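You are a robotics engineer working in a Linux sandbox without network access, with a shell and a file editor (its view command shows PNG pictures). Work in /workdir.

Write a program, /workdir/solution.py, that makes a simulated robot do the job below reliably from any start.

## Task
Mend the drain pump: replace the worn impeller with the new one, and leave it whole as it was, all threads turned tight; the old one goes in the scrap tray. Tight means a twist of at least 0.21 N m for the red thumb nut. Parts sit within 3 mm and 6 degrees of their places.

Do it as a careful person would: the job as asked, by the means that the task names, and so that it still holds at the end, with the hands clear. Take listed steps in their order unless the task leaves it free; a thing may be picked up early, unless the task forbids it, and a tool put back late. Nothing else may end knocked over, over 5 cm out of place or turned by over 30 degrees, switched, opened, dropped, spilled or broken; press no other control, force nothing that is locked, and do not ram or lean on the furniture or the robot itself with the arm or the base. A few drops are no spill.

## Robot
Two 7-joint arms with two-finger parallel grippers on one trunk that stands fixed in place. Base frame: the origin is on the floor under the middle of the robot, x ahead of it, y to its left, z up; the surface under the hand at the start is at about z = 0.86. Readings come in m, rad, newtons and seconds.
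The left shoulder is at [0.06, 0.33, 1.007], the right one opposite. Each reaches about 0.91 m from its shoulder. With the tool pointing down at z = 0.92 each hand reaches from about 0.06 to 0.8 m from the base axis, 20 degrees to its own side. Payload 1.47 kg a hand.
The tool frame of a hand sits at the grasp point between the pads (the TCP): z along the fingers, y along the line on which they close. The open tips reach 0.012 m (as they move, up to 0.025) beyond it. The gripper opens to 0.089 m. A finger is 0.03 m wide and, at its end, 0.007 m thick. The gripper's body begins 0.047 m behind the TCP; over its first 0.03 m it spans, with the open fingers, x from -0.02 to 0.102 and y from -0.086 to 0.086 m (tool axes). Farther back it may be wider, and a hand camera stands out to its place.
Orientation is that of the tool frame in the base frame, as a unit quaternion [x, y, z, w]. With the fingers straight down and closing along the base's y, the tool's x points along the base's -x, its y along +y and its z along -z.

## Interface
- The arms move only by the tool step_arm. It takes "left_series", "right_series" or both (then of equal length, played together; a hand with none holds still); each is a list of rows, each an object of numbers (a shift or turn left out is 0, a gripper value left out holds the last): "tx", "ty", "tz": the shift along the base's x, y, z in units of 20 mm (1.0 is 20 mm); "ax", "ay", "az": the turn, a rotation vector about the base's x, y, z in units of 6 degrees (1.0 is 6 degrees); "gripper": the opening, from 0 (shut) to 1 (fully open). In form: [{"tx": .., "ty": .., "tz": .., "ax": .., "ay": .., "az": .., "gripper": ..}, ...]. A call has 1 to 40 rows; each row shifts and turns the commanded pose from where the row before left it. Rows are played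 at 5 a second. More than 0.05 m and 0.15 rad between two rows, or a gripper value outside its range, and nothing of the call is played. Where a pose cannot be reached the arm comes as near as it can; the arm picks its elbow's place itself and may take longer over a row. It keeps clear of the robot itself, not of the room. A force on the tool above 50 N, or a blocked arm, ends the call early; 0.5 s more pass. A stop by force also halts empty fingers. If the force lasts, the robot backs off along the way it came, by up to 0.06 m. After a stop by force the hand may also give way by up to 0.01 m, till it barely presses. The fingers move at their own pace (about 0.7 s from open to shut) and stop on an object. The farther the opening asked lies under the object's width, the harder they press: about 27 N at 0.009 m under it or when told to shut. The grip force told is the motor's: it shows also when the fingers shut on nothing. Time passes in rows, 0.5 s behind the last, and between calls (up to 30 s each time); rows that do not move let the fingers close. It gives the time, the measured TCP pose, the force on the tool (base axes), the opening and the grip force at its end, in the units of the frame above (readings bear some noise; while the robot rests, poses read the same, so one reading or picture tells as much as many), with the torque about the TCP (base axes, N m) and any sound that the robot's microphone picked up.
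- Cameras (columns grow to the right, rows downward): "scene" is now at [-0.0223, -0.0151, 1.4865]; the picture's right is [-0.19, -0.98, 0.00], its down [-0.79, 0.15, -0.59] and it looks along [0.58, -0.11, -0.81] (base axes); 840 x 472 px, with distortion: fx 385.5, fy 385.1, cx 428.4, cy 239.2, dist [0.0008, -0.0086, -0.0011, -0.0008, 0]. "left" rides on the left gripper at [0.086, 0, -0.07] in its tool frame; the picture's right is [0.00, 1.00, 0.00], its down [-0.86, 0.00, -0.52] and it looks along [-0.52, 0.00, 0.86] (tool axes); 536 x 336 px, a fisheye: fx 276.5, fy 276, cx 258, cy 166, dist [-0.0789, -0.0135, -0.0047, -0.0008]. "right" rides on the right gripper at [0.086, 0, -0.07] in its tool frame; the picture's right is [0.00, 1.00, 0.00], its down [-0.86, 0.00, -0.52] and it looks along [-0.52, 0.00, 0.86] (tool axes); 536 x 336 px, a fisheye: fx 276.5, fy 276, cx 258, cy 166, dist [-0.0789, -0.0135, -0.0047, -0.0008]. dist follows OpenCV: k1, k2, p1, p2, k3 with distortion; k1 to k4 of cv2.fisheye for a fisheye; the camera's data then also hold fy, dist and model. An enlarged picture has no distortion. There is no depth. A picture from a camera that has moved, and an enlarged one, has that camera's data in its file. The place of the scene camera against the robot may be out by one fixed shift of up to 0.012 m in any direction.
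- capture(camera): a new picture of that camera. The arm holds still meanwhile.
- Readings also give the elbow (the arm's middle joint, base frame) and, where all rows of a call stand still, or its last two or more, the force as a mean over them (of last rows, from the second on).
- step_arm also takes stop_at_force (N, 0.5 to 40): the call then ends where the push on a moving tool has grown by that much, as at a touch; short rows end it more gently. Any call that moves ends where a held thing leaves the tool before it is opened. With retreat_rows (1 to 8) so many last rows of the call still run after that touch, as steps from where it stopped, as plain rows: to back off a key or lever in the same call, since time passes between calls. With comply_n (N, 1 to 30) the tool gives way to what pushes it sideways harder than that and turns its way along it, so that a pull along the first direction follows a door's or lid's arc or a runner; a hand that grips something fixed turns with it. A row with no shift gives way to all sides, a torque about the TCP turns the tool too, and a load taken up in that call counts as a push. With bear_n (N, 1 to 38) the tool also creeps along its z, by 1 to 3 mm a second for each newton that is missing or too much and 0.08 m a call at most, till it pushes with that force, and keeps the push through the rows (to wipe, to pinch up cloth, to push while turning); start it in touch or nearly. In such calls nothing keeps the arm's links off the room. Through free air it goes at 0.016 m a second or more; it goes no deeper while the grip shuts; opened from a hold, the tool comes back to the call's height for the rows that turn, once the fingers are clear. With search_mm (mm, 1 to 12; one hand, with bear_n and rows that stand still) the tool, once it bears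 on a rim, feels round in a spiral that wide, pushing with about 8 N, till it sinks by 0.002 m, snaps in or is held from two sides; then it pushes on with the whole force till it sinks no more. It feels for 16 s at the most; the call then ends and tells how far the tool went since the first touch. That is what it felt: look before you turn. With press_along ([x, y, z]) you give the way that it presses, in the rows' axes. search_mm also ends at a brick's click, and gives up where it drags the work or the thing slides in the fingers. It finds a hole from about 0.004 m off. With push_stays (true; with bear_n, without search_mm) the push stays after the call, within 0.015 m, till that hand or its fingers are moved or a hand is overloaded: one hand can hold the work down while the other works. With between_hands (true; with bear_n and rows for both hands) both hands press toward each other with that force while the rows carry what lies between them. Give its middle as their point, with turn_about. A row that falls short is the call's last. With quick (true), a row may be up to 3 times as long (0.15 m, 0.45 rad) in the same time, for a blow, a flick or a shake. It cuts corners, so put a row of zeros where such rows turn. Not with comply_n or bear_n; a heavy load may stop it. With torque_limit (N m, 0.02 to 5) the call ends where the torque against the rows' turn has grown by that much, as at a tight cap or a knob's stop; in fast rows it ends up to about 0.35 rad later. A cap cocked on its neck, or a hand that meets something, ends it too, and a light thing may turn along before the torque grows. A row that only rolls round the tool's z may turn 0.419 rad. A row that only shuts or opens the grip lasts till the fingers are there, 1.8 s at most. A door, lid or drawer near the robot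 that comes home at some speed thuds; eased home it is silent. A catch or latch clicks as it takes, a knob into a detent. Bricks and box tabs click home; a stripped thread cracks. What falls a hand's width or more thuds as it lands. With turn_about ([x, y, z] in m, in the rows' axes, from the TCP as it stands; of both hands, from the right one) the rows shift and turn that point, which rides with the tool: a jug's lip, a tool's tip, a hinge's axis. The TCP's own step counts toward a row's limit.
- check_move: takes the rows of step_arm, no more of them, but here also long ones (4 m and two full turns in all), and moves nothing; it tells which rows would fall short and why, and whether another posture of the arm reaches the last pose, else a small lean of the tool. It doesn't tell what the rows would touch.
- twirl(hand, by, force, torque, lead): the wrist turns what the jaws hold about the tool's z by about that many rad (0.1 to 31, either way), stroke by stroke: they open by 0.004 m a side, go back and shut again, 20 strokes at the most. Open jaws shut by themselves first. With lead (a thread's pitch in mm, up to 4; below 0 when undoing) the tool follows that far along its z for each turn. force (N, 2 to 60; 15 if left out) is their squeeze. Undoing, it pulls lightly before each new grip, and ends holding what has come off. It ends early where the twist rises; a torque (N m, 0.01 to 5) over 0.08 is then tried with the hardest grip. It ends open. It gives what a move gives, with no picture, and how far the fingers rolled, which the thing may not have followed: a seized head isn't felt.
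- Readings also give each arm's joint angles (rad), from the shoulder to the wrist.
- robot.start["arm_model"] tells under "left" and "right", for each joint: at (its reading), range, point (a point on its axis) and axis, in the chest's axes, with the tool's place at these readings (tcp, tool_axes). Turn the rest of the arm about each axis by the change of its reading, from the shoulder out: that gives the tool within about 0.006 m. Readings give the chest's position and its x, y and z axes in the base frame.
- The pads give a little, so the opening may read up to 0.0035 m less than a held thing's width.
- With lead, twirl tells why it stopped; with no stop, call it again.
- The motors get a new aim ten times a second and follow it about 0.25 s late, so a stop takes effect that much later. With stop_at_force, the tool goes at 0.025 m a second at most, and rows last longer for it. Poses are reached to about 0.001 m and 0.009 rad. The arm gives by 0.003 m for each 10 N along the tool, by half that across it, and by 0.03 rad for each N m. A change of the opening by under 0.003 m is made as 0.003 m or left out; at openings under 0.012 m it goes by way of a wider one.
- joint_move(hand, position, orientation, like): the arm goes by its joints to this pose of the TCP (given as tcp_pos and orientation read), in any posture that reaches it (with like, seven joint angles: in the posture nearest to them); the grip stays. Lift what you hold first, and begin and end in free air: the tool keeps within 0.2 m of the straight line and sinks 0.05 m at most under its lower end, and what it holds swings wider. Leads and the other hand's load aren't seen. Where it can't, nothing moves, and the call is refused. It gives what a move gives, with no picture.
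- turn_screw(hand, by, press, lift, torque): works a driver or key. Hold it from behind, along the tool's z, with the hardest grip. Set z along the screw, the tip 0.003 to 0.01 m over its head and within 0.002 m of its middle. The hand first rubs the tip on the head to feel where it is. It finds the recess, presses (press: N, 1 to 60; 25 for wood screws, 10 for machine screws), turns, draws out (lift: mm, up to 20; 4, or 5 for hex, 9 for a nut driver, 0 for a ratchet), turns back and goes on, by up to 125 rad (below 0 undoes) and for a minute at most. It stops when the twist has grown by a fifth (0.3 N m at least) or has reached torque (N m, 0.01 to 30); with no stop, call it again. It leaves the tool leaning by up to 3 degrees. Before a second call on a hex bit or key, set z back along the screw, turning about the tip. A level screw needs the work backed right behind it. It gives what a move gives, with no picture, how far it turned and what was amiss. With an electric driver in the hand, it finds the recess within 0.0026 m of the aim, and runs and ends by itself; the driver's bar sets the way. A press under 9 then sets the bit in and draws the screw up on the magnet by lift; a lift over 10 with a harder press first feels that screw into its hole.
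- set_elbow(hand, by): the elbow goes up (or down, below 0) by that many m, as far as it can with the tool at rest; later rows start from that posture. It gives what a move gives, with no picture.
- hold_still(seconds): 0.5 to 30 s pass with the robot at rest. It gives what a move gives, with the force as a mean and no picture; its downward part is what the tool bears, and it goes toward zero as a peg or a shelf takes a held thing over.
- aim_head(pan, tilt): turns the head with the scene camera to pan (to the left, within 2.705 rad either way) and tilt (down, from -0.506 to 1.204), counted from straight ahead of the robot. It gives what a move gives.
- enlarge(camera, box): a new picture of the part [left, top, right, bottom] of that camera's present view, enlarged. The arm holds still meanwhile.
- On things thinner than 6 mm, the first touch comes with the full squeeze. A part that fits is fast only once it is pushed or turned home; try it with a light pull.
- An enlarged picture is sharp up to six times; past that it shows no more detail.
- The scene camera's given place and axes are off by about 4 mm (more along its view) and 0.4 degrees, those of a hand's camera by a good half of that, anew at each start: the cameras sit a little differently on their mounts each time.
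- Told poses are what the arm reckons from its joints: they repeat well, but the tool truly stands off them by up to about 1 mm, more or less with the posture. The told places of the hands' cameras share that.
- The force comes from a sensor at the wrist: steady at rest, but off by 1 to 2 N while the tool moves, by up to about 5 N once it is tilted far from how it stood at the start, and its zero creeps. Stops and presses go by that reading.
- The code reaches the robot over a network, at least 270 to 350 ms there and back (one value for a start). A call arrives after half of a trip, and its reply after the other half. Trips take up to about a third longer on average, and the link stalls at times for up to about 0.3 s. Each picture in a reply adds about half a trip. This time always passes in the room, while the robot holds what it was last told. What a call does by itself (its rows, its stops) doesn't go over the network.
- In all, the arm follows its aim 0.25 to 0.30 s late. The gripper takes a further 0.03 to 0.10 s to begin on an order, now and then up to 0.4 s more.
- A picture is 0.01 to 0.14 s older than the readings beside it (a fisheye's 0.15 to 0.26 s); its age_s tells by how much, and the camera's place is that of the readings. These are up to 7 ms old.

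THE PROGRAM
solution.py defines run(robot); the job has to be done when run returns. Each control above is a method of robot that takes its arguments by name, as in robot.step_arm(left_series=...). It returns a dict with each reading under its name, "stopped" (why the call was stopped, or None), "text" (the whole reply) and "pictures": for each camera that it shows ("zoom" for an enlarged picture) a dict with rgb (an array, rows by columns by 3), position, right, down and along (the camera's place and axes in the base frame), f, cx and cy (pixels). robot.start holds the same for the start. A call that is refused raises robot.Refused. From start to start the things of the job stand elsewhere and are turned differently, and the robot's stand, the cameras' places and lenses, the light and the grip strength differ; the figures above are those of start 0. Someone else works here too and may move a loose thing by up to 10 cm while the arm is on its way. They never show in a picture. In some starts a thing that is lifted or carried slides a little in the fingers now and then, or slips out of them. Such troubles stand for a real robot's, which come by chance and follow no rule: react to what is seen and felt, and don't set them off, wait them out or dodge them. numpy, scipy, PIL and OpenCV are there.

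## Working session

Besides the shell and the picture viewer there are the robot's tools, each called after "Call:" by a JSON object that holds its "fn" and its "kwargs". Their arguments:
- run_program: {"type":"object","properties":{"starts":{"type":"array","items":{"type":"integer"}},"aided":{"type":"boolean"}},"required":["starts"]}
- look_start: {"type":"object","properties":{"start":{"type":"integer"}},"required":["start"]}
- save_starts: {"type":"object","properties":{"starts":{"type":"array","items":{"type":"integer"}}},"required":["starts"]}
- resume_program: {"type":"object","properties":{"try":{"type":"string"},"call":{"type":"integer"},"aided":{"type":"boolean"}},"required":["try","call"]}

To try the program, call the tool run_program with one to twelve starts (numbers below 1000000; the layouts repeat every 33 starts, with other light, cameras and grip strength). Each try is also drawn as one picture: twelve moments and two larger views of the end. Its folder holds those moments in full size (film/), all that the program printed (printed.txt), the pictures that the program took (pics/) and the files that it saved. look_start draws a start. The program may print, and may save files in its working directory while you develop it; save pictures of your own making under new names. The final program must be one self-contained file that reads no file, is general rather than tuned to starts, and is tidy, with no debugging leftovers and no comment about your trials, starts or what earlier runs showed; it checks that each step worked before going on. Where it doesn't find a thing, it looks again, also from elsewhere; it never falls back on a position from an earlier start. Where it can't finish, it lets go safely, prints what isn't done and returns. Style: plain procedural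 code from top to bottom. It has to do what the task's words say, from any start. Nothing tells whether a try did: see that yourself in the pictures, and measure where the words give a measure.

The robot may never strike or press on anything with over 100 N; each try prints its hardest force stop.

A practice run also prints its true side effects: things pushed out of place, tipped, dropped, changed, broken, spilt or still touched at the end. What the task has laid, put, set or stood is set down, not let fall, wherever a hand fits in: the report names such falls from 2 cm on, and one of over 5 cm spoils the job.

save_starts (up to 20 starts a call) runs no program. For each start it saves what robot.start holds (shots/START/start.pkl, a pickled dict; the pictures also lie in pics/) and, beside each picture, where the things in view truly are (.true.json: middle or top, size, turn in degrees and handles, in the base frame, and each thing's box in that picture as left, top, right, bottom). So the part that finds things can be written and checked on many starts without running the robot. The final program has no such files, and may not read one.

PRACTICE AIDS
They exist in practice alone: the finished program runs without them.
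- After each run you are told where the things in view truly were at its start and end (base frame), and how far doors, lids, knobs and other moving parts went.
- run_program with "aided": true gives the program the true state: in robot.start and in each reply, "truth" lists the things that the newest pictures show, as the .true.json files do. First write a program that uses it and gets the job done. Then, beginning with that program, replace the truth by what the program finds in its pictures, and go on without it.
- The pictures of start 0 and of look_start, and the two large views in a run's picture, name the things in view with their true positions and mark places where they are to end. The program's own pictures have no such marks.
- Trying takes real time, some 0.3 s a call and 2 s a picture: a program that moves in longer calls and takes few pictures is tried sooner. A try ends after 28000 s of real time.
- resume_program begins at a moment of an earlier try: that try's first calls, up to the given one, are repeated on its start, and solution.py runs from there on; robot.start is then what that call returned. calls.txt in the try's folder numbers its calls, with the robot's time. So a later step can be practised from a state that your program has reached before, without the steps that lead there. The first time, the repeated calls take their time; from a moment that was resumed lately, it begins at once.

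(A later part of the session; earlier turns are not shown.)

```bash
cd /workdir && cat dev/p1_geo.py dev/p2_models.py dev/p5_motion.py
```

```text
import math

import cv2
import numpy as np
from scipy import ndimage
from scipy.optimize import least_squares
from scipy.spatial.transform import Rotation

TABLE = 0.86
TALL = TABLE + 0.27      # how high unknown large things are taken to stand
TRAVEL = TABLE + 0.23    # the TCP's height for crossing the worktop
HIGH = TABLE + 0.34      # the TCP's height for passing over tall things
SHOULDER = {'left': np.array([0.06, 0.33, 1.007]), 'right': np.array([0.06, -0.33, 1.007])}
ASIDE = {'left': (0.28, 0.5), 'right': (0.28, -0.52)}
PITCH = 0.001
THREAD = 0.006           # how far over its seat a nut leaves the thread
TIGHT = 0.21             # N m
SEATED = 0.0025          # the height over its seat up to which a part counts as in its place
GOOD_FIT = 0.55          # the share of a shape's edges that a picture has to show
CELL = 0.004
GRID = np.stack(np.meshgrid(np.arange(0.1, 0.9, CELL), np.arange(-0.7, 0.7, CELL), [TABLE], indexing='ij'), -1)[:, :, 0]


# ---------------------------------------------------------------- geometry

def frame(position, turn=(0, 0, 0)):
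    """A 4 x 4 pose from a position and a rotation vector."""
    pose = np.eye(4)
    pose[:3, :3] = Rotation.from_rotvec(turn).as_matrix()
    pose[:3, 3] = position
    return pose


def upright(xy, z, yaw=0.0):
    return frame([xy[0], xy[1], z], [0, 0, yaw])


def apply(pose, points):
    return np.asarray(points, float) @ pose[:3, :3].T + pose[:3, 3]


def wrap(angle, period=2 * math.pi):
    return (angle + period / 2) % period - period / 2


def heading(angle):
    return np.array([math.cos(angle), math.sin(angle)])


def yaw_of(pose):
    return math.atan2(pose[1, 0], pose[0, 0])


def tilt_of(pose):
    return math.acos(min(1.0, abs(pose[2, 2])))


def turned_to(pose, yaw):
    """A pose turned about its own z till it has this yaw."""
    return pose @ upright([0, 0], 0, yaw - yaw_of(pose))


def project(view, points):
    """Pixels of base-frame points in a picture."""
    local = (np.asarray(points, float) - view['pose'][:3, 3]) @ view['pose'][:3, :3]
    x, y, z = local[..., 0], local[..., 1], np.maximum(local[..., 2], 1e-3)
    k = view.get('dist')
    if view.get('model') == 'fisheye':
        r = np.hypot(x, y) + 1e-12
        t = np.arctan2(r, local[..., 2])
        scale = t * (1 + k[0] * t ** 2 + k[1] * t ** 4 + k[2] * t ** 6 + k[3] * t ** 8) / r
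    elif k is not None:
        r2 = np.minimum((x * x + y * y) / (z * z), 2.5)
        scale = (1 + k[0] * r2 + k[1] * r2 ** 2) / z
    else:
        scale = 1 / z
    return np.stack([view['f'] * x * scale + view['cx'],
                     view.get('fy', view['f']) * y * scale + view['cy']], -1)


def sample(image, pixels):
    pixels = np.asarray(pixels, np.float32)
    flat = pixels.reshape(-1, 2)
    spare = -len(flat) % 1024
    grid = np.concatenate([flat, np.zeros((spare, 2), np.float32)]).reshape(-1, 1024, 2)
    values = cv2.remap(image, grid, None, cv2.INTER_LINEAR, borderMode=cv2.BORDER_REPLICATE)
    return values.reshape(-1, *image.shape[2:])[:len(flat)].reshape(*pixels.shape[:-1], *image.shape[2:])


def in_picture(view, pixels, margin=3):
    rows, columns = view['rgb'].shape[:2]
    return ((pixels > margin) & (pixels < [columns - margin, rows - margin])).all(-1)


def make_view(picture):
    """A picture with its camera's pose and a smoothed copy that lifts the shadows."""
    view = dict(picture)
    axes = np.array([picture['right'], picture['down'], picture['along']], float).T
    view['pose'] = frame(picture['position'], Rotation.from_matrix(axes).as_rotvec())
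    view['told'] = view['pose']
    view['soft'] = cv2.GaussianBlur(np.sqrt(picture['rgb'].astype(np.float32) + 12), (0, 0), 0.8)
    view['blockers'] = []
    return view


# ---------------------------------------------------------------- shapes of the parts
# A shape is a list of upright convex prisms. Figures are in mm, from the middle of its foot.

def circle(radius, x=0.0):
    angles = np.linspace(0, 2 * math.pi, max(16, int(3 * radius)), endpoint=False)
    return np.stack([x + radius * np.cos(angles), radius * np.sin(angles)], 1)


def polygon(corners, spacing=3.0):
    corners = np.array(corners, float)
    pieces = []
    for a, b in zip(corners, np.roll(corners, -1, 0)):
        count = max(1, round(np.linalg.norm(b - a) / spacing))
        pieces.append(a + np.outer(np.arange(count) / count, b - a))
    return np.concatenate(pieces)


def mirrored(quarter):
    """The outline that has these corners in each of its four quarters."""
    half = list(quarter) + [(-x, y) for x, y in reversed(quarter)]
    return polygon(half + [(-x, -y) for x, y in half])


def box(x0, x1, y0, y1):
    return np.array([(x1, y0), (x1, y1), (x0, y1), (x0, y0)], float)


def prism(outline, low, top, edges, solid=True):
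    return dict(outline=outline / 1000, low=low / 1000, top=top / 1000, edges=edges, solid=solid)


def rim(outline, z, edges='near far'):
    return prism(outline, z, z, edges, False)


def raised(shape, z, x=0.0):
    return [dict(p, outline=p['outline'] + [x, 0], low=p['low'] + z, top=p['top'] + z) for p in shape]


def vane(angle):
    c, s = heading(angle)
    return polygon(box(9, 25, -1, 1), 2.0) @ np.array([[c, s], [-s, c]])


def fingers(gap):
    """The two fingers in the tool frame, a little oversize."""
    shape = []
    for side in (1, -1):
        for thick, low, top in ((9, -25, 26), (17, -25, 12), (45, -60, -12)):
            near, far = side * (gap * 500 - 0.8), side * (gap * 500 + thick)
            shape.append(prism(box(-16, 16, min(near, far), max(near, far)), low, top, ''))
    return shape


def ring(radius, z, x=0.0):
    return [(x + radius * math.cos(a), radius * math.sin(a), z) for a in np.arange(8) * math.pi / 4 + 0.3]


STUD = 0.053
FLANGE = mirrored([(63.9, 9.9), (32.2, 35.2), (25, 39.3), (17, 40.9)])
NUT = [prism(circle(13.93), 5.85, 14.9, 'far foot'), rim(circle(13.24), 16, 'near'), rim(circle(3), 16)]
COVER = [prism(circle(38.7), 0, 44, 'foot'), prism(box(-11, 11, -61, -30), 12, 34, ''), prism(FLANGE, 44, 48.6, 'near far'),
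         rim(circle(3.95, 53), 48.6), rim(circle(3.95, -53), 48.6),
         prism(circle(12.5), 48.6, 76, ''), rim(circle(13), 76), rim(circle(10.25), 76)]
STRAINER = [prism(circle(33.4), 0, 6, 'foot'), prism(circle(31.1), 6, 31.8, 'near far'),
            prism(circle(8.05), 31.8, 44.5, 'sides'), rim(circle(6.5), 46)]
IMPELLER = [prism(circle(27.1), 0, 3, 'near far foot'), prism(circle(6.95), 3, 24.5, 'far'), rim(circle(5.5), 26, 'near')]
VANES = [rim(vane(k * math.pi / 3), 10) for k in range(6)]
MOTOR = [prism(mirrored([(79.9, 54.9)]), 0, 6, 'near far'), prism(box(-22, 22, -24, 48), 5, 45, ''),
         prism(FLANGE, 64, 68.4, 'near far'), rim(circle(38.6), 77.8), rim(circle(33.85), 77.8), rim(circle(2), 85),
         prism(circle(2.95, 53), 70, 147, 'sides'), rim(circle(2, 53), 148),
         prism(circle(2.95, -53), 70, 147, 'sides'), rim(circle(2, -53), 148)]
TRAY = [rim(mirrored([(60, 42), (57.5, 47.5), (52, 50)]), 12)]

# period: the turn after which a part looks the same, 0 if it is round. hold: the TCP's height over its foot.
# seat: its foot's place in the pump. entry: the height over the seat at which it is clear of the pump.
NUT_FACTS = dict(shape=NUT, colour='red', probes=ring(8, 15), period=0, radius=0.014, height=0.016,
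                 hold=0.027, width=0.028, opening=0.038, entry=0.022, side=math.pi / 2)
IMPELLER_FACTS = dict(shape=IMPELLER, probes=ring(20, 4), period=0, radius=0.027, height=0.026,
                      hold=0.037, width=0.014, opening=0.032, entry=0.016, seat=(0, 0, 0.07),
                      side=0.75 * math.pi)
PARTS = {
    'first nut': dict(NUT_FACTS, seat=(-STUD, 0, 0.127)),
    'second nut': dict(NUT_FACTS, seat=(STUD, 0, 0.127)),
    'cover': dict(shape=COVER, colour='grey', probes=ring(30, 49), period=math.pi, radius=0.065, height=0.076,
                  hold=0.077, width=0.026, opening=0.044, entry=0.027, seat=(0, 0, 0.078), side=math.pi / 2,
                  mark=('grey', [(x, y, 35) for x in (-4, 4) for y in (-50, -56)])),
    'strainer': dict(shape=STRAINER, colour='yellow', probes=ring(22, 34), period=0, radius=0.034, height=0.046,
                     hold=0.06, width=0.016, opening=0.032, entry=0.027, seat=(0, 0, 0.07), side=0.75 * math.pi),
    'worn impeller': dict(IMPELLER_FACTS, colour='tan'),
    'new impeller': dict(IMPELLER_FACTS, colour='grey', shape=IMPELLER + VANES, period=math.pi / 3),
    'tray': dict(shape=TRAY, colour='red', period=math.pi, radius=0.075, height=0.012,
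                 probes=[(x, y, 6) for x in (-48, -24, 0, 24, 48) for y in (-38, -12, 12, 38)]),
    'pump': dict(shape=MOTOR, colour='grey', period=math.pi, radius=0.07, height=0.148,
                 probes=[(x, y, 70) for x in (-42, 42) for y in (-20, 0, 20)] + [(x, y, 6) for x in (-65, 65) for y in (-40, 40)],
                 mark=('yellow', [(x, 49, z) for x in (-10, 0, 10) for z in (24, 32)])),
}
NUTS = ('first nut', 'second nut')


# ---------------------------------------------------------------- moving the arms

def tool_pose(job, hand):
    now = job['now']
    return frame(now[hand + '_tcp_pos'], Rotation.from_quat(now[hand + '_orientation']).as_rotvec())


def force(job, hand):
    return np.array(job['now'][hand + '_contact_force'], float)


def gap(job, hand):
    return job['now'][hand + '_finger_gap']


def pointing_down(xy, z, yaw):
    """The tool with its fingers straight down and its camera on the side that yaw names."""
    return upright(xy, z, yaw) @ np.diag([1.0, -1, -1, 1])


def lifted(pose, height):
    return frame([0, 0, height]) @ pose


def over(pose, z, yaw=None, back=0.0):
    """The tool pointing down over a pose, at its yaw or another, drawn back from the camera's side."""
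    yaw = yaw_of(pose) if yaw is None else yaw
    return pointing_down(pose[:2, 3] - back * heading(yaw), z, yaw)


def bearing(hand, xy):
    return math.atan2(xy[1] - SHOULDER[hand][1], xy[0] - SHOULDER[hand][0])


def twist(hand, pose):
    """How far the wrist is rolled from its middle at this pose of the tool."""
    return wrap(yaw_of(pose) - bearing(hand, pose[:2, 3]))


def spare_reach(hand, xy, z):
    """How far within its reach the tool is when it points down there; xy may be an array of places."""
    out = np.linalg.norm(np.asarray(xy) - SHOULDER[hand][:2], axis=-1)
    return np.minimum(0.628 - np.hypot(out - 0.076, z + 0.247 - SHOULDER[hand][2]), out - 0.2)


def reaches(hand, xy, z):
    return spare_reach(hand, xy, z) > 0


def row(shift=(0, 0, 0), turn=(0, 0, 0)):
    values = np.append(np.array(shift) / 0.02, np.degrees(turn) / 6)
    return dict(zip(('tx', 'ty', 'tz', 'ax', 'ay', 'az'), map(float, values)))


def rows_between(hand, start, end, stride):
    """Rows from one pose to another that turn the wrist the way round it can go."""
    spin = twist(hand, end) - twist(hand, start) + bearing(hand, end[:2, 3]) - bearing(hand, start[:2, 3])
    lean = Rotation.from_matrix(end[:3, :3] @ (upright([0, 0], 0, spin) @ start)[:3, :3].T).as_rotvec()
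    shift = end[:3, 3] - start[:3, 3]
    count = max(1, math.ceil(np.linalg.norm(shift) / stride), math.ceil((abs(spin) + np.linalg.norm(lean)) / 0.145))
    turns = [Rotation.from_rotvec(lean * k / count) * Rotation.from_rotvec([0, 0, spin * k / count])
             for k in range(count + 1)]
    return [row(shift / count, (after * before.inv()).as_rotvec()) for before, after in zip(turns, turns[1:])]


def play(job, hand, rows, **options):
    """Plays rows and keeps track of the commanded pose. Returns why they were stopped, if they were."""
    for first in range(0, len(rows), 40):
        job['now'] = job['robot'].step_arm(**{hand + '_series': rows[first:first + 40]}, **options)
        if job['now']['stopped']:
            break
    aim = job['aim'][hand].copy()
    for r in rows:
        aim[:3, :3] = Rotation.from_rotvec(np.radians([6 * r['ax'], 6 * r['ay'], 6 * r['az']])).as_matrix() @ aim[:3, :3]
        aim[:3, 3] += [0.02 * r['tx'], 0.02 * r['ty'], 0.02 * r['tz']]
    gave_way = job['now']['stopped'] or set(options) & {'bear_n', 'comply_n', 'torque_limit'}
    job['aim'][hand] = tool_pose(job, hand) if gave_way else aim
    trace(job, hand, len(rows), options)  #D
    return job['now']['stopped']


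def fingers_to(opening):
    return dict(row(), gripper=opening / 0.089)


def allow_for_sag(job, hand):
    """Draws the commanded pose, as it is noted, toward the measured one: the next move makes up for the rest."""
    aim, now = job['aim'][hand], tool_pose(job, hand)
    miss = np.linalg.inv(aim) @ now
    job['aim'][hand] = aim @ frame(0.6 * miss[:3, 3], 0.5 * Rotation.from_matrix(miss[:3, :3]).as_rotvec())


def move(job, hand, *poses, stride=0.04, opening=None, **options):
    rows = []
    for start, end in zip((job['aim'][hand],) + poses, poses):
        rows += rows_between(hand, start, end, stride)
    if opening is not None:
        rows[0]['gripper'] = opening / 0.089
    stopped = play(job, hand, rows, **options)
    allow_for_sag(job, hand)
    return stopped


def check_hold(job):
    if job['held'] and not holds(job, job['held']['hand'], job['held']['name']):
        hand, name = job['held']['hand'], job['held']['name']
        job['held'] = None
        job['at'][name] = upright(tool_pose(job, hand)[:2, 3], TABLE, yaw_of(job['at'][name]))
        job['fitted'].pop(name, None)
        job['lost'].add(name)
        raise RuntimeError(f'the {name} slipped out of the fingers')


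def holds(job, hand, name):
    return abs(gap(job, hand) - PARTS[name]['width'] + 0.0005) < 0.004


def go(job, hand, *poses, **options):
    """A move through free air that has to arrive."""
    for _ in range(3):
        stopped = move(job, hand, *poses, **options)
        check_hold(job)
        miss = np.linalg.norm(tool_pose(job, hand)[:3, 3] - poses[-1][:3, 3])
        if stopped or not 0.003 < miss < 0.02:
            break
        poses = poses[-1:]
    if miss > 0.005:
        job['aim'][hand] = tool_pose(job, hand)
        raise RuntimeError(f'the {hand} hand did not get where it should')


def travel(job, hand, pose, **options):
    """Up to a safe height, across, and down to a pose."""
    aim = job['aim'][hand]
    way = [pose]
    if np.linalg.norm(aim[:2, 3] - pose[:2, 3]) > 0.02 or abs(wrap(yaw_of(aim) - yaw_of(pose))) > 0.2:
        height = carry_height(job['held']['name']) if job['held'] else TRAVEL
        way = [lifted(p, height - p[2, 3]) for p in (aim, pose) if p[2, 3] < height - 0.002] + way
    go(job, hand, *way, stride=0.03 if job['held'] else 0.04, **options)


def settle(job, hand, pose, tolerance=0.0006):
    """Trims the command till the tool is measured at the pose."""
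    for _ in range(4):
        now = tool_pose(job, hand)
        if max(np.linalg.norm(pose[:2, 3] - now[:2, 3]), abs(pose[2, 3] - now[2, 3]) / 2) < tolerance:
            return
        move(job, hand, pose)


def stand_aside(job, hand):
    """Takes an empty hand up and out of the way, along the worktop's front."""
    if job['working'] == hand:
        aim = job['aim'][hand]
        aim = lifted(aim, max(0, TRAVEL - aim[2, 3]))
        go(job, hand, aim, doorway(hand, aim[:2, 3]))
        job['working'] = None
    go(job, hand, pointing_down(ASIDE[hand], HIGH + 0.05, bearing(hand, ASIDE[hand])))


def doorway(hand, xy):
    """Where a hand passes between its place aside and its work at xy, clear of all that stands tall."""
    place = [0.27, xy[1]]
    return pointing_down(place, HIGH, bearing(hand, place))


def use(job, hand, xy):
    """Makes this hand the one over the worktop, near xy."""
    if job['working'] != hand:
        if job['working']:
            stand_aside(job, job['working'])
        go(job, hand, doorway(hand, xy))
        job['working'] = hand
```

```bash
cd /workdir && cat dev/p8_job.py
```

```text
# ---------------------------------------------------------------- taking and placing

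def grasp_pose(job, hand, name):
    """Where the tool takes hold of a part, in the pump or outside it."""
    part = PARTS[name]
    at = seat_of(job, name, job['fitted'][name]) if name in job['fitted'] else job['at'][name]
    xy, z = apply(at, [0, 0, part['hold'] - 0.018])[:2], at[2, 3] + part['hold']
    if name in job['fitted'] or name == 'cover':
        prefer = yaw_of(at) + part['side']
    else:
        prefer = yaw_of(at) + job['sides'].get(name, bearing(hand, xy) - yaw_of(at))
    return pointing_down(xy, z, choose_yaw(job, hand, xy, z, part['opening'], prefer))


def reach_down(job, hand, pose, opening):
    """Lowers open fingers round a part, feeling the last of the way."""
    travel(job, hand, lifted(pose, 0.024), opening=opening)
    if move(job, hand, pose, stride=0.005, stop_at_force=6):
        if tool_pose(job, hand)[2, 3] > pose[2, 3] + 0.0025:
            raise RuntimeError('the fingers met something on their way down')
        pose = lifted(pose, 0.002)
    settle(job, hand, pose)


def close_on(job, hand, name, at):
    play(job, hand, [fingers_to(PARTS[name]['width'] - 0.011), row()])
    if not holds(job, hand, name):
        raise RuntimeError(f'the fingers missed the {name}')
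    job['held'] = dict(hand=hand, name=name, grip=np.linalg.inv(tool_pose(job, hand)) @ at)
    job['at'][name] = at
    job['sides'][name] = yaw_of(tool_pose(job, hand)) - yaw_of(at)


def release(job, hand, name):
    play(job, hand, [fingers_to(PARTS[name]['opening']), row()])
    job['held'] = None
    go(job, hand, lifted(job['aim'][hand], 0.03), stride=0.015)


def pick_up(job, hand, name):
    """Takes a loose part, unless it is in a hand already."""
    if job['held']:
        return
    opening = PARTS[name]['opening']
    find(job, hand, name, lambda: over(grasp_pose(job, hand, name), TRAVEL), opening)
    find(job, hand, name, lambda: lifted(grasp_pose(job, hand, name), 0.045), opening)
    reach_down(job, hand, grasp_pose(job, hand, name), opening)
    close_on(job, hand, name, job['at'][name])
    go(job, hand, lifted(job['aim'][hand], 0.02), stride=0.01)


def placing_pose(job, foot, yaw):
    """The tool's pose, at about this yaw, with which the held part stands on the frame foot."""
    grip = job['held']['grip']
    return turned_to(foot, yaw_of(pointing_down([0, 0], 0, yaw) @ grip)) @ np.linalg.inv(grip)


def setting_pose(job, xy, floor):
    """A pose of the tool with room for standing the held part at xy."""
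    hand, part = job['held']['hand'], PARTS[job['held']['name']]
    return pointing_down(xy, floor + part['hold'], choose_yaw(job, hand, xy, floor + part['hold'], part['opening'], bearing(hand, xy)))


def set_down(job, xy, floor):
    """Stands the held part on the worktop or in the tray."""
    hand, name = job['held']['hand'], job['held']['name']
    pose = setting_pose(job, xy, floor)
    travel(job, hand, lifted(pose, 0.04))
    measure_hold(job)
    pose = placing_pose(job, upright(xy, floor), yaw_of(pose))
    if not move(job, hand, lifted(pose, 0.006), stride=0.005, stop_at_force=4):
        move(job, hand, lifted(pose, -0.005), stride=0.001, stop_at_force=3)
    check_hold(job)
    at = tool_pose(job, hand) @ job['held']['grip']
    log('set down', name, np.round(at[:3, 3], 4))  #D
    if at[2, 3] > floor + 0.007:
        raise RuntimeError(f'something lies under the {name}')
    job['at'][name] = upright(at[:2, 3], floor, yaw_of(at))
    release(job, hand, name)


def put_aside(job):
    """Stands the held part on a bare spot of the worktop."""
    hand, name = job['held']['hand'], job['held']['name']
    for _ in range(3):
        xy = choose_spot(job, name)
        travel(job, hand, over(setting_pose(job, xy, TABLE), carry_height(name)))
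        if is_bare(job, hand, xy, footprint(name)):
            return set_down(job, xy, TABLE)
    raise RuntimeError(f'there is no bare place for the {name}')


def take_out(job, name):
    """Lifts the cover, the strainer or an impeller out of the pump."""
    inspect(job, name)
    pose = grasp_pose(job, 'right', name)
    go(job, 'right', over(pose, TRAVEL - 0.015))
    reach_down(job, 'right', pose, PARTS[name]['opening'])
    close_on(job, 'right', name, seat_of(job, name, job['fitted'][name]))
    draw_out(job, name)


def draw_out(job, name):
    """Lifts the held part clear of the pump, unless the pump comes along with it."""
    pose = job['aim']['right']
    stopped = move(job, 'right', lifted(pose, PARTS[name]['entry'] + 0.004), stride=0.003, stop_at_force=7)
    check_hold(job)
    if stopped:
        move(job, 'right', pose, stride=0.002, stop_at_force=5)
        release(job, 'right', name)
        raise RuntimeError(f'the {name} does not come out')
    del job['fitted'][name]
    go(job, 'right', over(pose, carry_height(name)), stride=0.015)


def seating_pose(job, name):
    """The tool's pose that puts the held part on its seat."""
    part, seat = PARTS[name], seat_of(job, name)
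    xy, z = seat[:2, 3], seat[2, 3] + part['hold']
    side = yaw_of(pointing_down(xy, z, 0) @ job['held']['grip'])
    if name in NUTS:
        yaw = np.mean(free_arc(job, name))
    elif name == 'cover':
        yaw = yaw_of(seat) - side
    else:
        yaws = yaw_of(seat) - side + np.arange(0, 2 * math.pi, part['period'] or 2 * math.pi)
        prefer = min(yaws, key=lambda option: abs(wrap(option - yaw_of(seat) - part['side'])))
        yaw = choose_yaw(job, 'right', xy, z, part['opening'], prefer, part['period'])
    return placing_pose(job, seat, yaw)


def rub_in(job, push):
    """Circles the held part under a push, so that a lip that has caught drops in."""
    path = [min(0.0016, 0.0003 * k) * heading(k * math.pi / 4) for k in range(19)] + [np.zeros(2)]
    play(job, 'right', [row([*(b - a), 0]) for a, b in zip(path, path[1:])], bear_n=push)


def lower_into_pump(job, name, rest):
    """Lowers the held part until it rests at that height over its seat; if it catches, it is aimed anew."""
    hand, part = 'right', PARTS[name]
    for attempt in range(7):
        find(job, hand, 'pump', lambda: over(seating_pose(job, name), carry_height(name), back=0.03))
        measure_hold(job)
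        pose = frame(np.append(0.0007 * (attempt > 1) * heading(2.4 * attempt), 0)) @ seating_pose(job, name)
        above = lifted(pose, part['entry'] + 0.003)
        touched = move(job, hand, lifted(pose, carry_height(name) - pose[2, 3]), above, stride=0.005, stop_at_force=5)
        check_hold(job)
        if not touched:
            settle(job, hand, above, 0.0004)
            touched = move(job, hand, lifted(job['aim'][hand], rest - part['entry'] - 0.009), stride=0.002, stop_at_force=4)
            check_hold(job)
        log('lowered', name, attempt, round((tool_pose(job, hand)[2, 3] - pose[2, 3]) * 1000, 1))  #D
        if touched and name not in NUTS and tool_pose(job, hand)[2, 3] < pose[2, 3] + 0.012:
            rub_in(job, 6 + 3 * min(attempt, 4))
            check_hold(job)
            log('rubbed', name, attempt, round((tool_pose(job, hand)[2, 3] - pose[2, 3]) * 1000, 1))  #D
        if touched and tool_pose(job, hand)[2, 3] < pose[2, 3] + rest + SEATED + 0.0004 * attempt:
            return
        go(job, hand, lifted(job['aim'][hand], max(0.005, above[2, 3] - job['aim'][hand][2, 3])), stride=0.005)
    raise RuntimeError(f'the {name} does not go into its place')


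def put_in(job, name):
    """Seats the new impeller, the strainer or the cover in the pump."""
    if job['fitted'].get(name, 0) > SEATED:
        take_out(job, name)
    if name not in job['fitted']:
        pick_up(job, 'right', name)
        lower_into_pump(job, name, 0.0)
        job['fitted'][name] = 0.0
        release(job, 'right', name)
    height = inspect(job, name)
    if height is None or height > SEATED:
        job['fitted'][name] = height or 2 * SEATED
        raise RuntimeError(f'the {name} does not sit in its place')


# ---------------------------------------------------------------- the thumb nuts

def roll_rows(angle, pace, lead=0.0):
    """Rows that roll a hand about the vertical and rise by a lead for each turn."""
    count = max(1, math.ceil(abs(angle) / pace))
    return [row([0, 0, lead * angle / count / (2 * math.pi)], [0, 0, angle / count])] * count


def nut_pose(job, name, yaw):
    """The tool round a nut on its stud, with the fingertips clear of the cover."""
    seat = seat_of(job, name, max(job['fitted'][name], 0.0015))
    return pointing_down(seat[:2, 3], seat[2, 3] + PARTS[name]['hold'], yaw)


def reach_nut(job, name, end):
    """Brings the open fingers round a nut at one end of their free arc, and returns that arc."""
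    inspect(job, name)
    arc = free_arc(job, name)
    go(job, 'right', over(nut_pose(job, name, arc[end]), TRAVEL - 0.015))
    reach_down(job, 'right', nut_pose(job, name, arc[end]), PARTS[name]['opening'])
    return arc


def take_new_hold(job, name, arc, end):
    """Opens the fingers round a nut and rolls them to one end of the arc; if they were off its axis, after a new look."""
    if np.linalg.norm(force(job, 'right')[:2]) > 5.5:
        release(job, 'right', name)
        return reach_nut(job, name, end)
    aim, pose = job['aim']['right'], nut_pose(job, name, arc[end])
    straight = nut_pose(job, name, yaw_of(aim))
    play(job, 'right', [fingers_to(PARTS[name]['opening'])] + rows_between('right', aim, straight, 0.01)
         + roll_rows(twist('right', pose) - twist('right', straight), 0.41))
    allow_for_sag(job, 'right')
    settle(job, 'right', pose, 0.0008)
    return arc


def stroke(job, name, rows, **options):
    """Grips a nut as hard as the fingers can, plays the rows and counts the turn. Returns whether they were stopped."""
    start = twist('right', tool_pose(job, 'right'))
    stopped = play(job, 'right', [fingers_to(PARTS[name]['width'] - 0.016), row()] + rows, **options)
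    if not holds(job, 'right', name):
        raise RuntimeError(f'the fingers missed the {name}')
    turns = (twist('right', tool_pose(job, 'right')) - start) / (2 * math.pi)
    job['fitted'][name] = min(max(job['fitted'][name] + PITCH * turns, 0.0), THREAD)
    return stopped


def comes_free(job):
    """Whether the gripped nut follows two light pulls."""
    start = tool_pose(job, 'right')[2, 3]
    for _ in range(2):
        if force(job, 'right')[2] < -2.2:
            return False
        play(job, 'right', [row([0, 0, 0.0012]), row()])
    return force(job, 'right')[2] > -2.2 and tool_pose(job, 'right')[2, 3] > start + 0.001


def unscrew(job, name):
    """Turns a nut off its stud and lifts it away."""
    arc = reach_nut(job, name, 0)
    for _ in range(math.ceil(11 * 2 * math.pi / (arc[1] - arc[0]))):
        stroke(job, name, roll_rows(arc[1] - arc[0], 0.41, PITCH))
        if job['fitted'][name] > THREAD - 0.1 * PITCH and comes_free(job):
            pose = tool_pose(job, 'right')
            close_on(job, 'right', name, upright(pose[:2, 3], pose[2, 3] - PARTS[name]['hold']))
            return draw_out(job, name)
        arc = take_new_hold(job, name, arc, 0)
    raise RuntimeError(f'the {name} does not come off')


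def screw_on(job, name):
    """Puts a nut on its stud and turns it down till it touches the cover."""
    if name in job['fitted']:
        arc = reach_nut(job, name, 1)
    else:
        pick_up(job, 'right', name)
        lower_into_pump(job, name, THREAD)
        job['fitted'][name], job['held'] = THREAD, None
        arc = take_new_hold(job, name, free_arc(job, name), 1)
    for _ in range(math.ceil(9 * 2 * math.pi / (arc[1] - arc[0]))):
        if job['fitted'][name] > 1.1 * PITCH:
            stroke(job, name, roll_rows(arc[0] - arc[1], 0.41, PITCH))
        elif stroke(job, name, roll_rows(arc[0] - arc[1], 0.1), torque_limit=0.08):
            break
        arc = take_new_hold(job, name, arc, 1)
    release(job, 'right', name)
    height = inspect(job, name)
    if height is None or height > SEATED:
        raise RuntimeError(f'the {name} has not gone down its stud')


def wring(job, name):
    """Turns a nut till it is tight and the fingers slide round it. Returns the twist that it then bears."""
    arc = reach_nut(job, name, 1)
    for _ in range(8):
        angle, zero = min(1.4, arc[1] - arc[0]), job['now']['right_ft_torque'][2]
        stroke(job, name, roll_rows(-0.5 * angle, 0.07))
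        twists = []
        for _ in range(5):
            play(job, 'right', roll_rows(-0.1 * angle, 0.04))
            twists.append(job['now']['right_ft_torque'][2] - zero)
        log('wring', name, np.round(twists, 2))  #D
        if np.median(twists) > TIGHT:
            break
        arc = take_new_hold(job, name, arc, 1)
    release(job, 'right', name)
    return float(np.median(twists))


def tighten(job):
    """Tightens the nuts in turn, twice over, as each changes the load on the other."""
    for _ in range(2):
        twists = {name: wring(job, name) for name in reversed(NUTS)}
    for name in NUTS:
        height = inspect(job, name)
        if twists[name] < TIGHT or height is None or height > SEATED:
            raise RuntimeError(f'the {name} is not tight on the cover')
    print('The nuts bear', ' and '.join(f'{twists[name]:.2f}' for name in NUTS), 'N m.')


# ---------------------------------------------------------------- the job

def prepare(job):
    """Clears the head's view, finds the things and measures the right hand's camera."""
    for hand, sense in (('left', -1), ('right', 1)):
        rise = max(0.0, HIGH + 0.02 - job['aim'][hand][2, 3])
        inward = sense * math.copysign(0.14, job['now'][hand + '_joint angles'][6])
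        play(job, hand, [row([0, 0, rise / 3], [0, 0, inward])] * 3)
        stand_aside(job, hand)
    view = survey(job)
    seen_at = job['at']['pump']
    calibrate(job)
    shift = (job['at']['pump'] - seen_at)[:3, 3] * [1, 1, 0]
    if np.linalg.norm(shift) < 0.03:
        job['scene shift'] = job['scene shift'] + shift
        for name in ('tray', 'new impeller'):
            job['at'][name] = frame(shift) @ job['at'][name]
        map_worktop(job, dict(view, pose=frame(shift) @ view['pose']))
    else:
        raise RuntimeError('the pump has been moved')


def remove(job, name):
    """Takes a part out of the pump and stands it on the worktop."""
    if name not in job['fitted']:
        pick_up(job, 'right', name)
    elif name in NUTS:
        unscrew(job, name)
    else:
        take_out(job, name)
    put_aside(job)


def hand_over(job, name, hand):
    """Gets an impeller into this hand: by way of the worktop, if only the other one has it or reaches it."""
    if not job['held'] and not reaches(hand, job['at'][name][:2, 3], TRAVEL + 0.01):
        pick_up(job, 'left' if hand == 'right' else 'right', name)
    if job['held'] and job['held']['hand'] != hand:
        put_aside(job)
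    pick_up(job, hand, name)


def scrap_worn(job):
    """Takes the worn impeller out and stands it in the tray."""
    name, hand = 'worn impeller', hand_for(job, 'tray')

    def viewpoint():
        return over(job['at']['tray'], TRAVEL, bearing(hand, job['at']['tray'][:2, 3]), 0.03)

    if name in job['fitted']:
        take_out(job, name)
    hand_over(job, name, hand)
    find(job, hand, 'tray', viewpoint)
    set_down(job, job['at']['tray'][:2, 3], TABLE + 0.004)
    find(job, hand, 'tray', viewpoint)
    find(job, hand, name, viewpoint)
    if np.linalg.norm((job['at'][name] - job['at']['tray'])[:2, 3]) > 0.02:
        raise RuntimeError(f'the {name} is not in the tray')


def fit_new(job):
    name = 'new impeller'
    if name not in job['fitted']:
        hand_over(job, name, 'right')
    put_in(job, name)


def recover(job, name):
    """Finds a part that slipped out of the fingers: in its place in the pump, or else on the worktop."""
    if np.linalg.norm((job['at'][name] - seat_of(job, name))[:2, 3]) < 0.04:
        job['fitted'][name] = THREAD * (name in NUTS)
        try:
            if inspect(job, name) is not None:
                return job['lost'].discard(name)
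        except RuntimeError as trouble:
            print(f'With the {name} in it, {trouble}')
        del job['fitted'][name]
    hunt(job, hand_for(job, name), name)
    job['lost'].discard(name)


def back_off(job):
    """After a hitch: lifts the working hand straight up, opened unless it carries a part."""
    hand = job['working']
    if hand:
        job['aim'][hand] = tool_pose(job, hand)
        if not job['held']:
            play(job, hand, [fingers_to(0.04), row()])
        move(job, hand, lifted(job['aim'][hand], max(0.0, TRAVEL - job['aim'][hand][2, 3])), stride=0.015, stop_at_force=12)


def attempt(job, title, step, *arguments):
    """Runs a step, and after a hitch runs it again from the state that it left. Returns whether it got done."""
    for _ in range(5):
        try:
            for name in list(job['lost']):
                recover(job, name)
            step(job, *arguments)
            return True
        except (RuntimeError, job['robot'].Refused) as trouble:
            print(f'{title}: {trouble}')
            debug_trouble(job, title, trouble)  #D
            back_off(job)
    return False


def withdraw(job):
    """Leaves the hands empty and clear of the work."""
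    if job['held']:
        put_aside(job)
    if job['working']:
        stand_aside(job, job['working'])


def new_job(robot):
    job = dict(robot=robot, now=robot.start, head=robot.start['head pan, tilt'], aim={}, camera={}, at={}, sides={}, lost=set(),
               held=None, working=None, fitted=dict.fromkeys(('worn impeller', 'strainer', 'cover') + NUTS, 0.0))
    job['scene shift'] = np.zeros(3)
    for hand in SHOULDER:
        job['aim'][hand] = tool_pose(job, hand)
        lens = make_view(robot.start['pictures'][hand])
        job['camera'][hand] = dict(lens=lens, mount=np.linalg.inv(job['aim'][hand]) @ lens['told'], error=np.zeros(6))
    return job


def run(robot):
    steps = [('find the things', prepare)]
    steps += [(f'take off the {name}', remove, name) for name in NUTS + ('cover', 'strainer')]
    steps += [('put the worn impeller in the tray', scrap_worn), ('fit the new impeller', fit_new)]
    steps += [(f'put back the {name}', put_in, name) for name in ('strainer', 'cover')]
    steps += [(f'screw on the {name}', screw_on, name) for name in NUTS] + [('tighten the nuts', tighten)]
    robot, job = debug_begin(robot)  #D
    if job is None:  #D
        job = new_job(robot)  #D
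    #F job = new_job(robot)
    for number, step in enumerate(steps):
        if debug_step(job, number, step[0]): continue  #D
        if not attempt(job, *step):
            print('Not done:', '; '.join(title for title, *_ in steps[number:]))
            break
    job['lost'].clear()
    attempt(job, 'clear the hands', withdraw)
    debug_end(job)  #D
```

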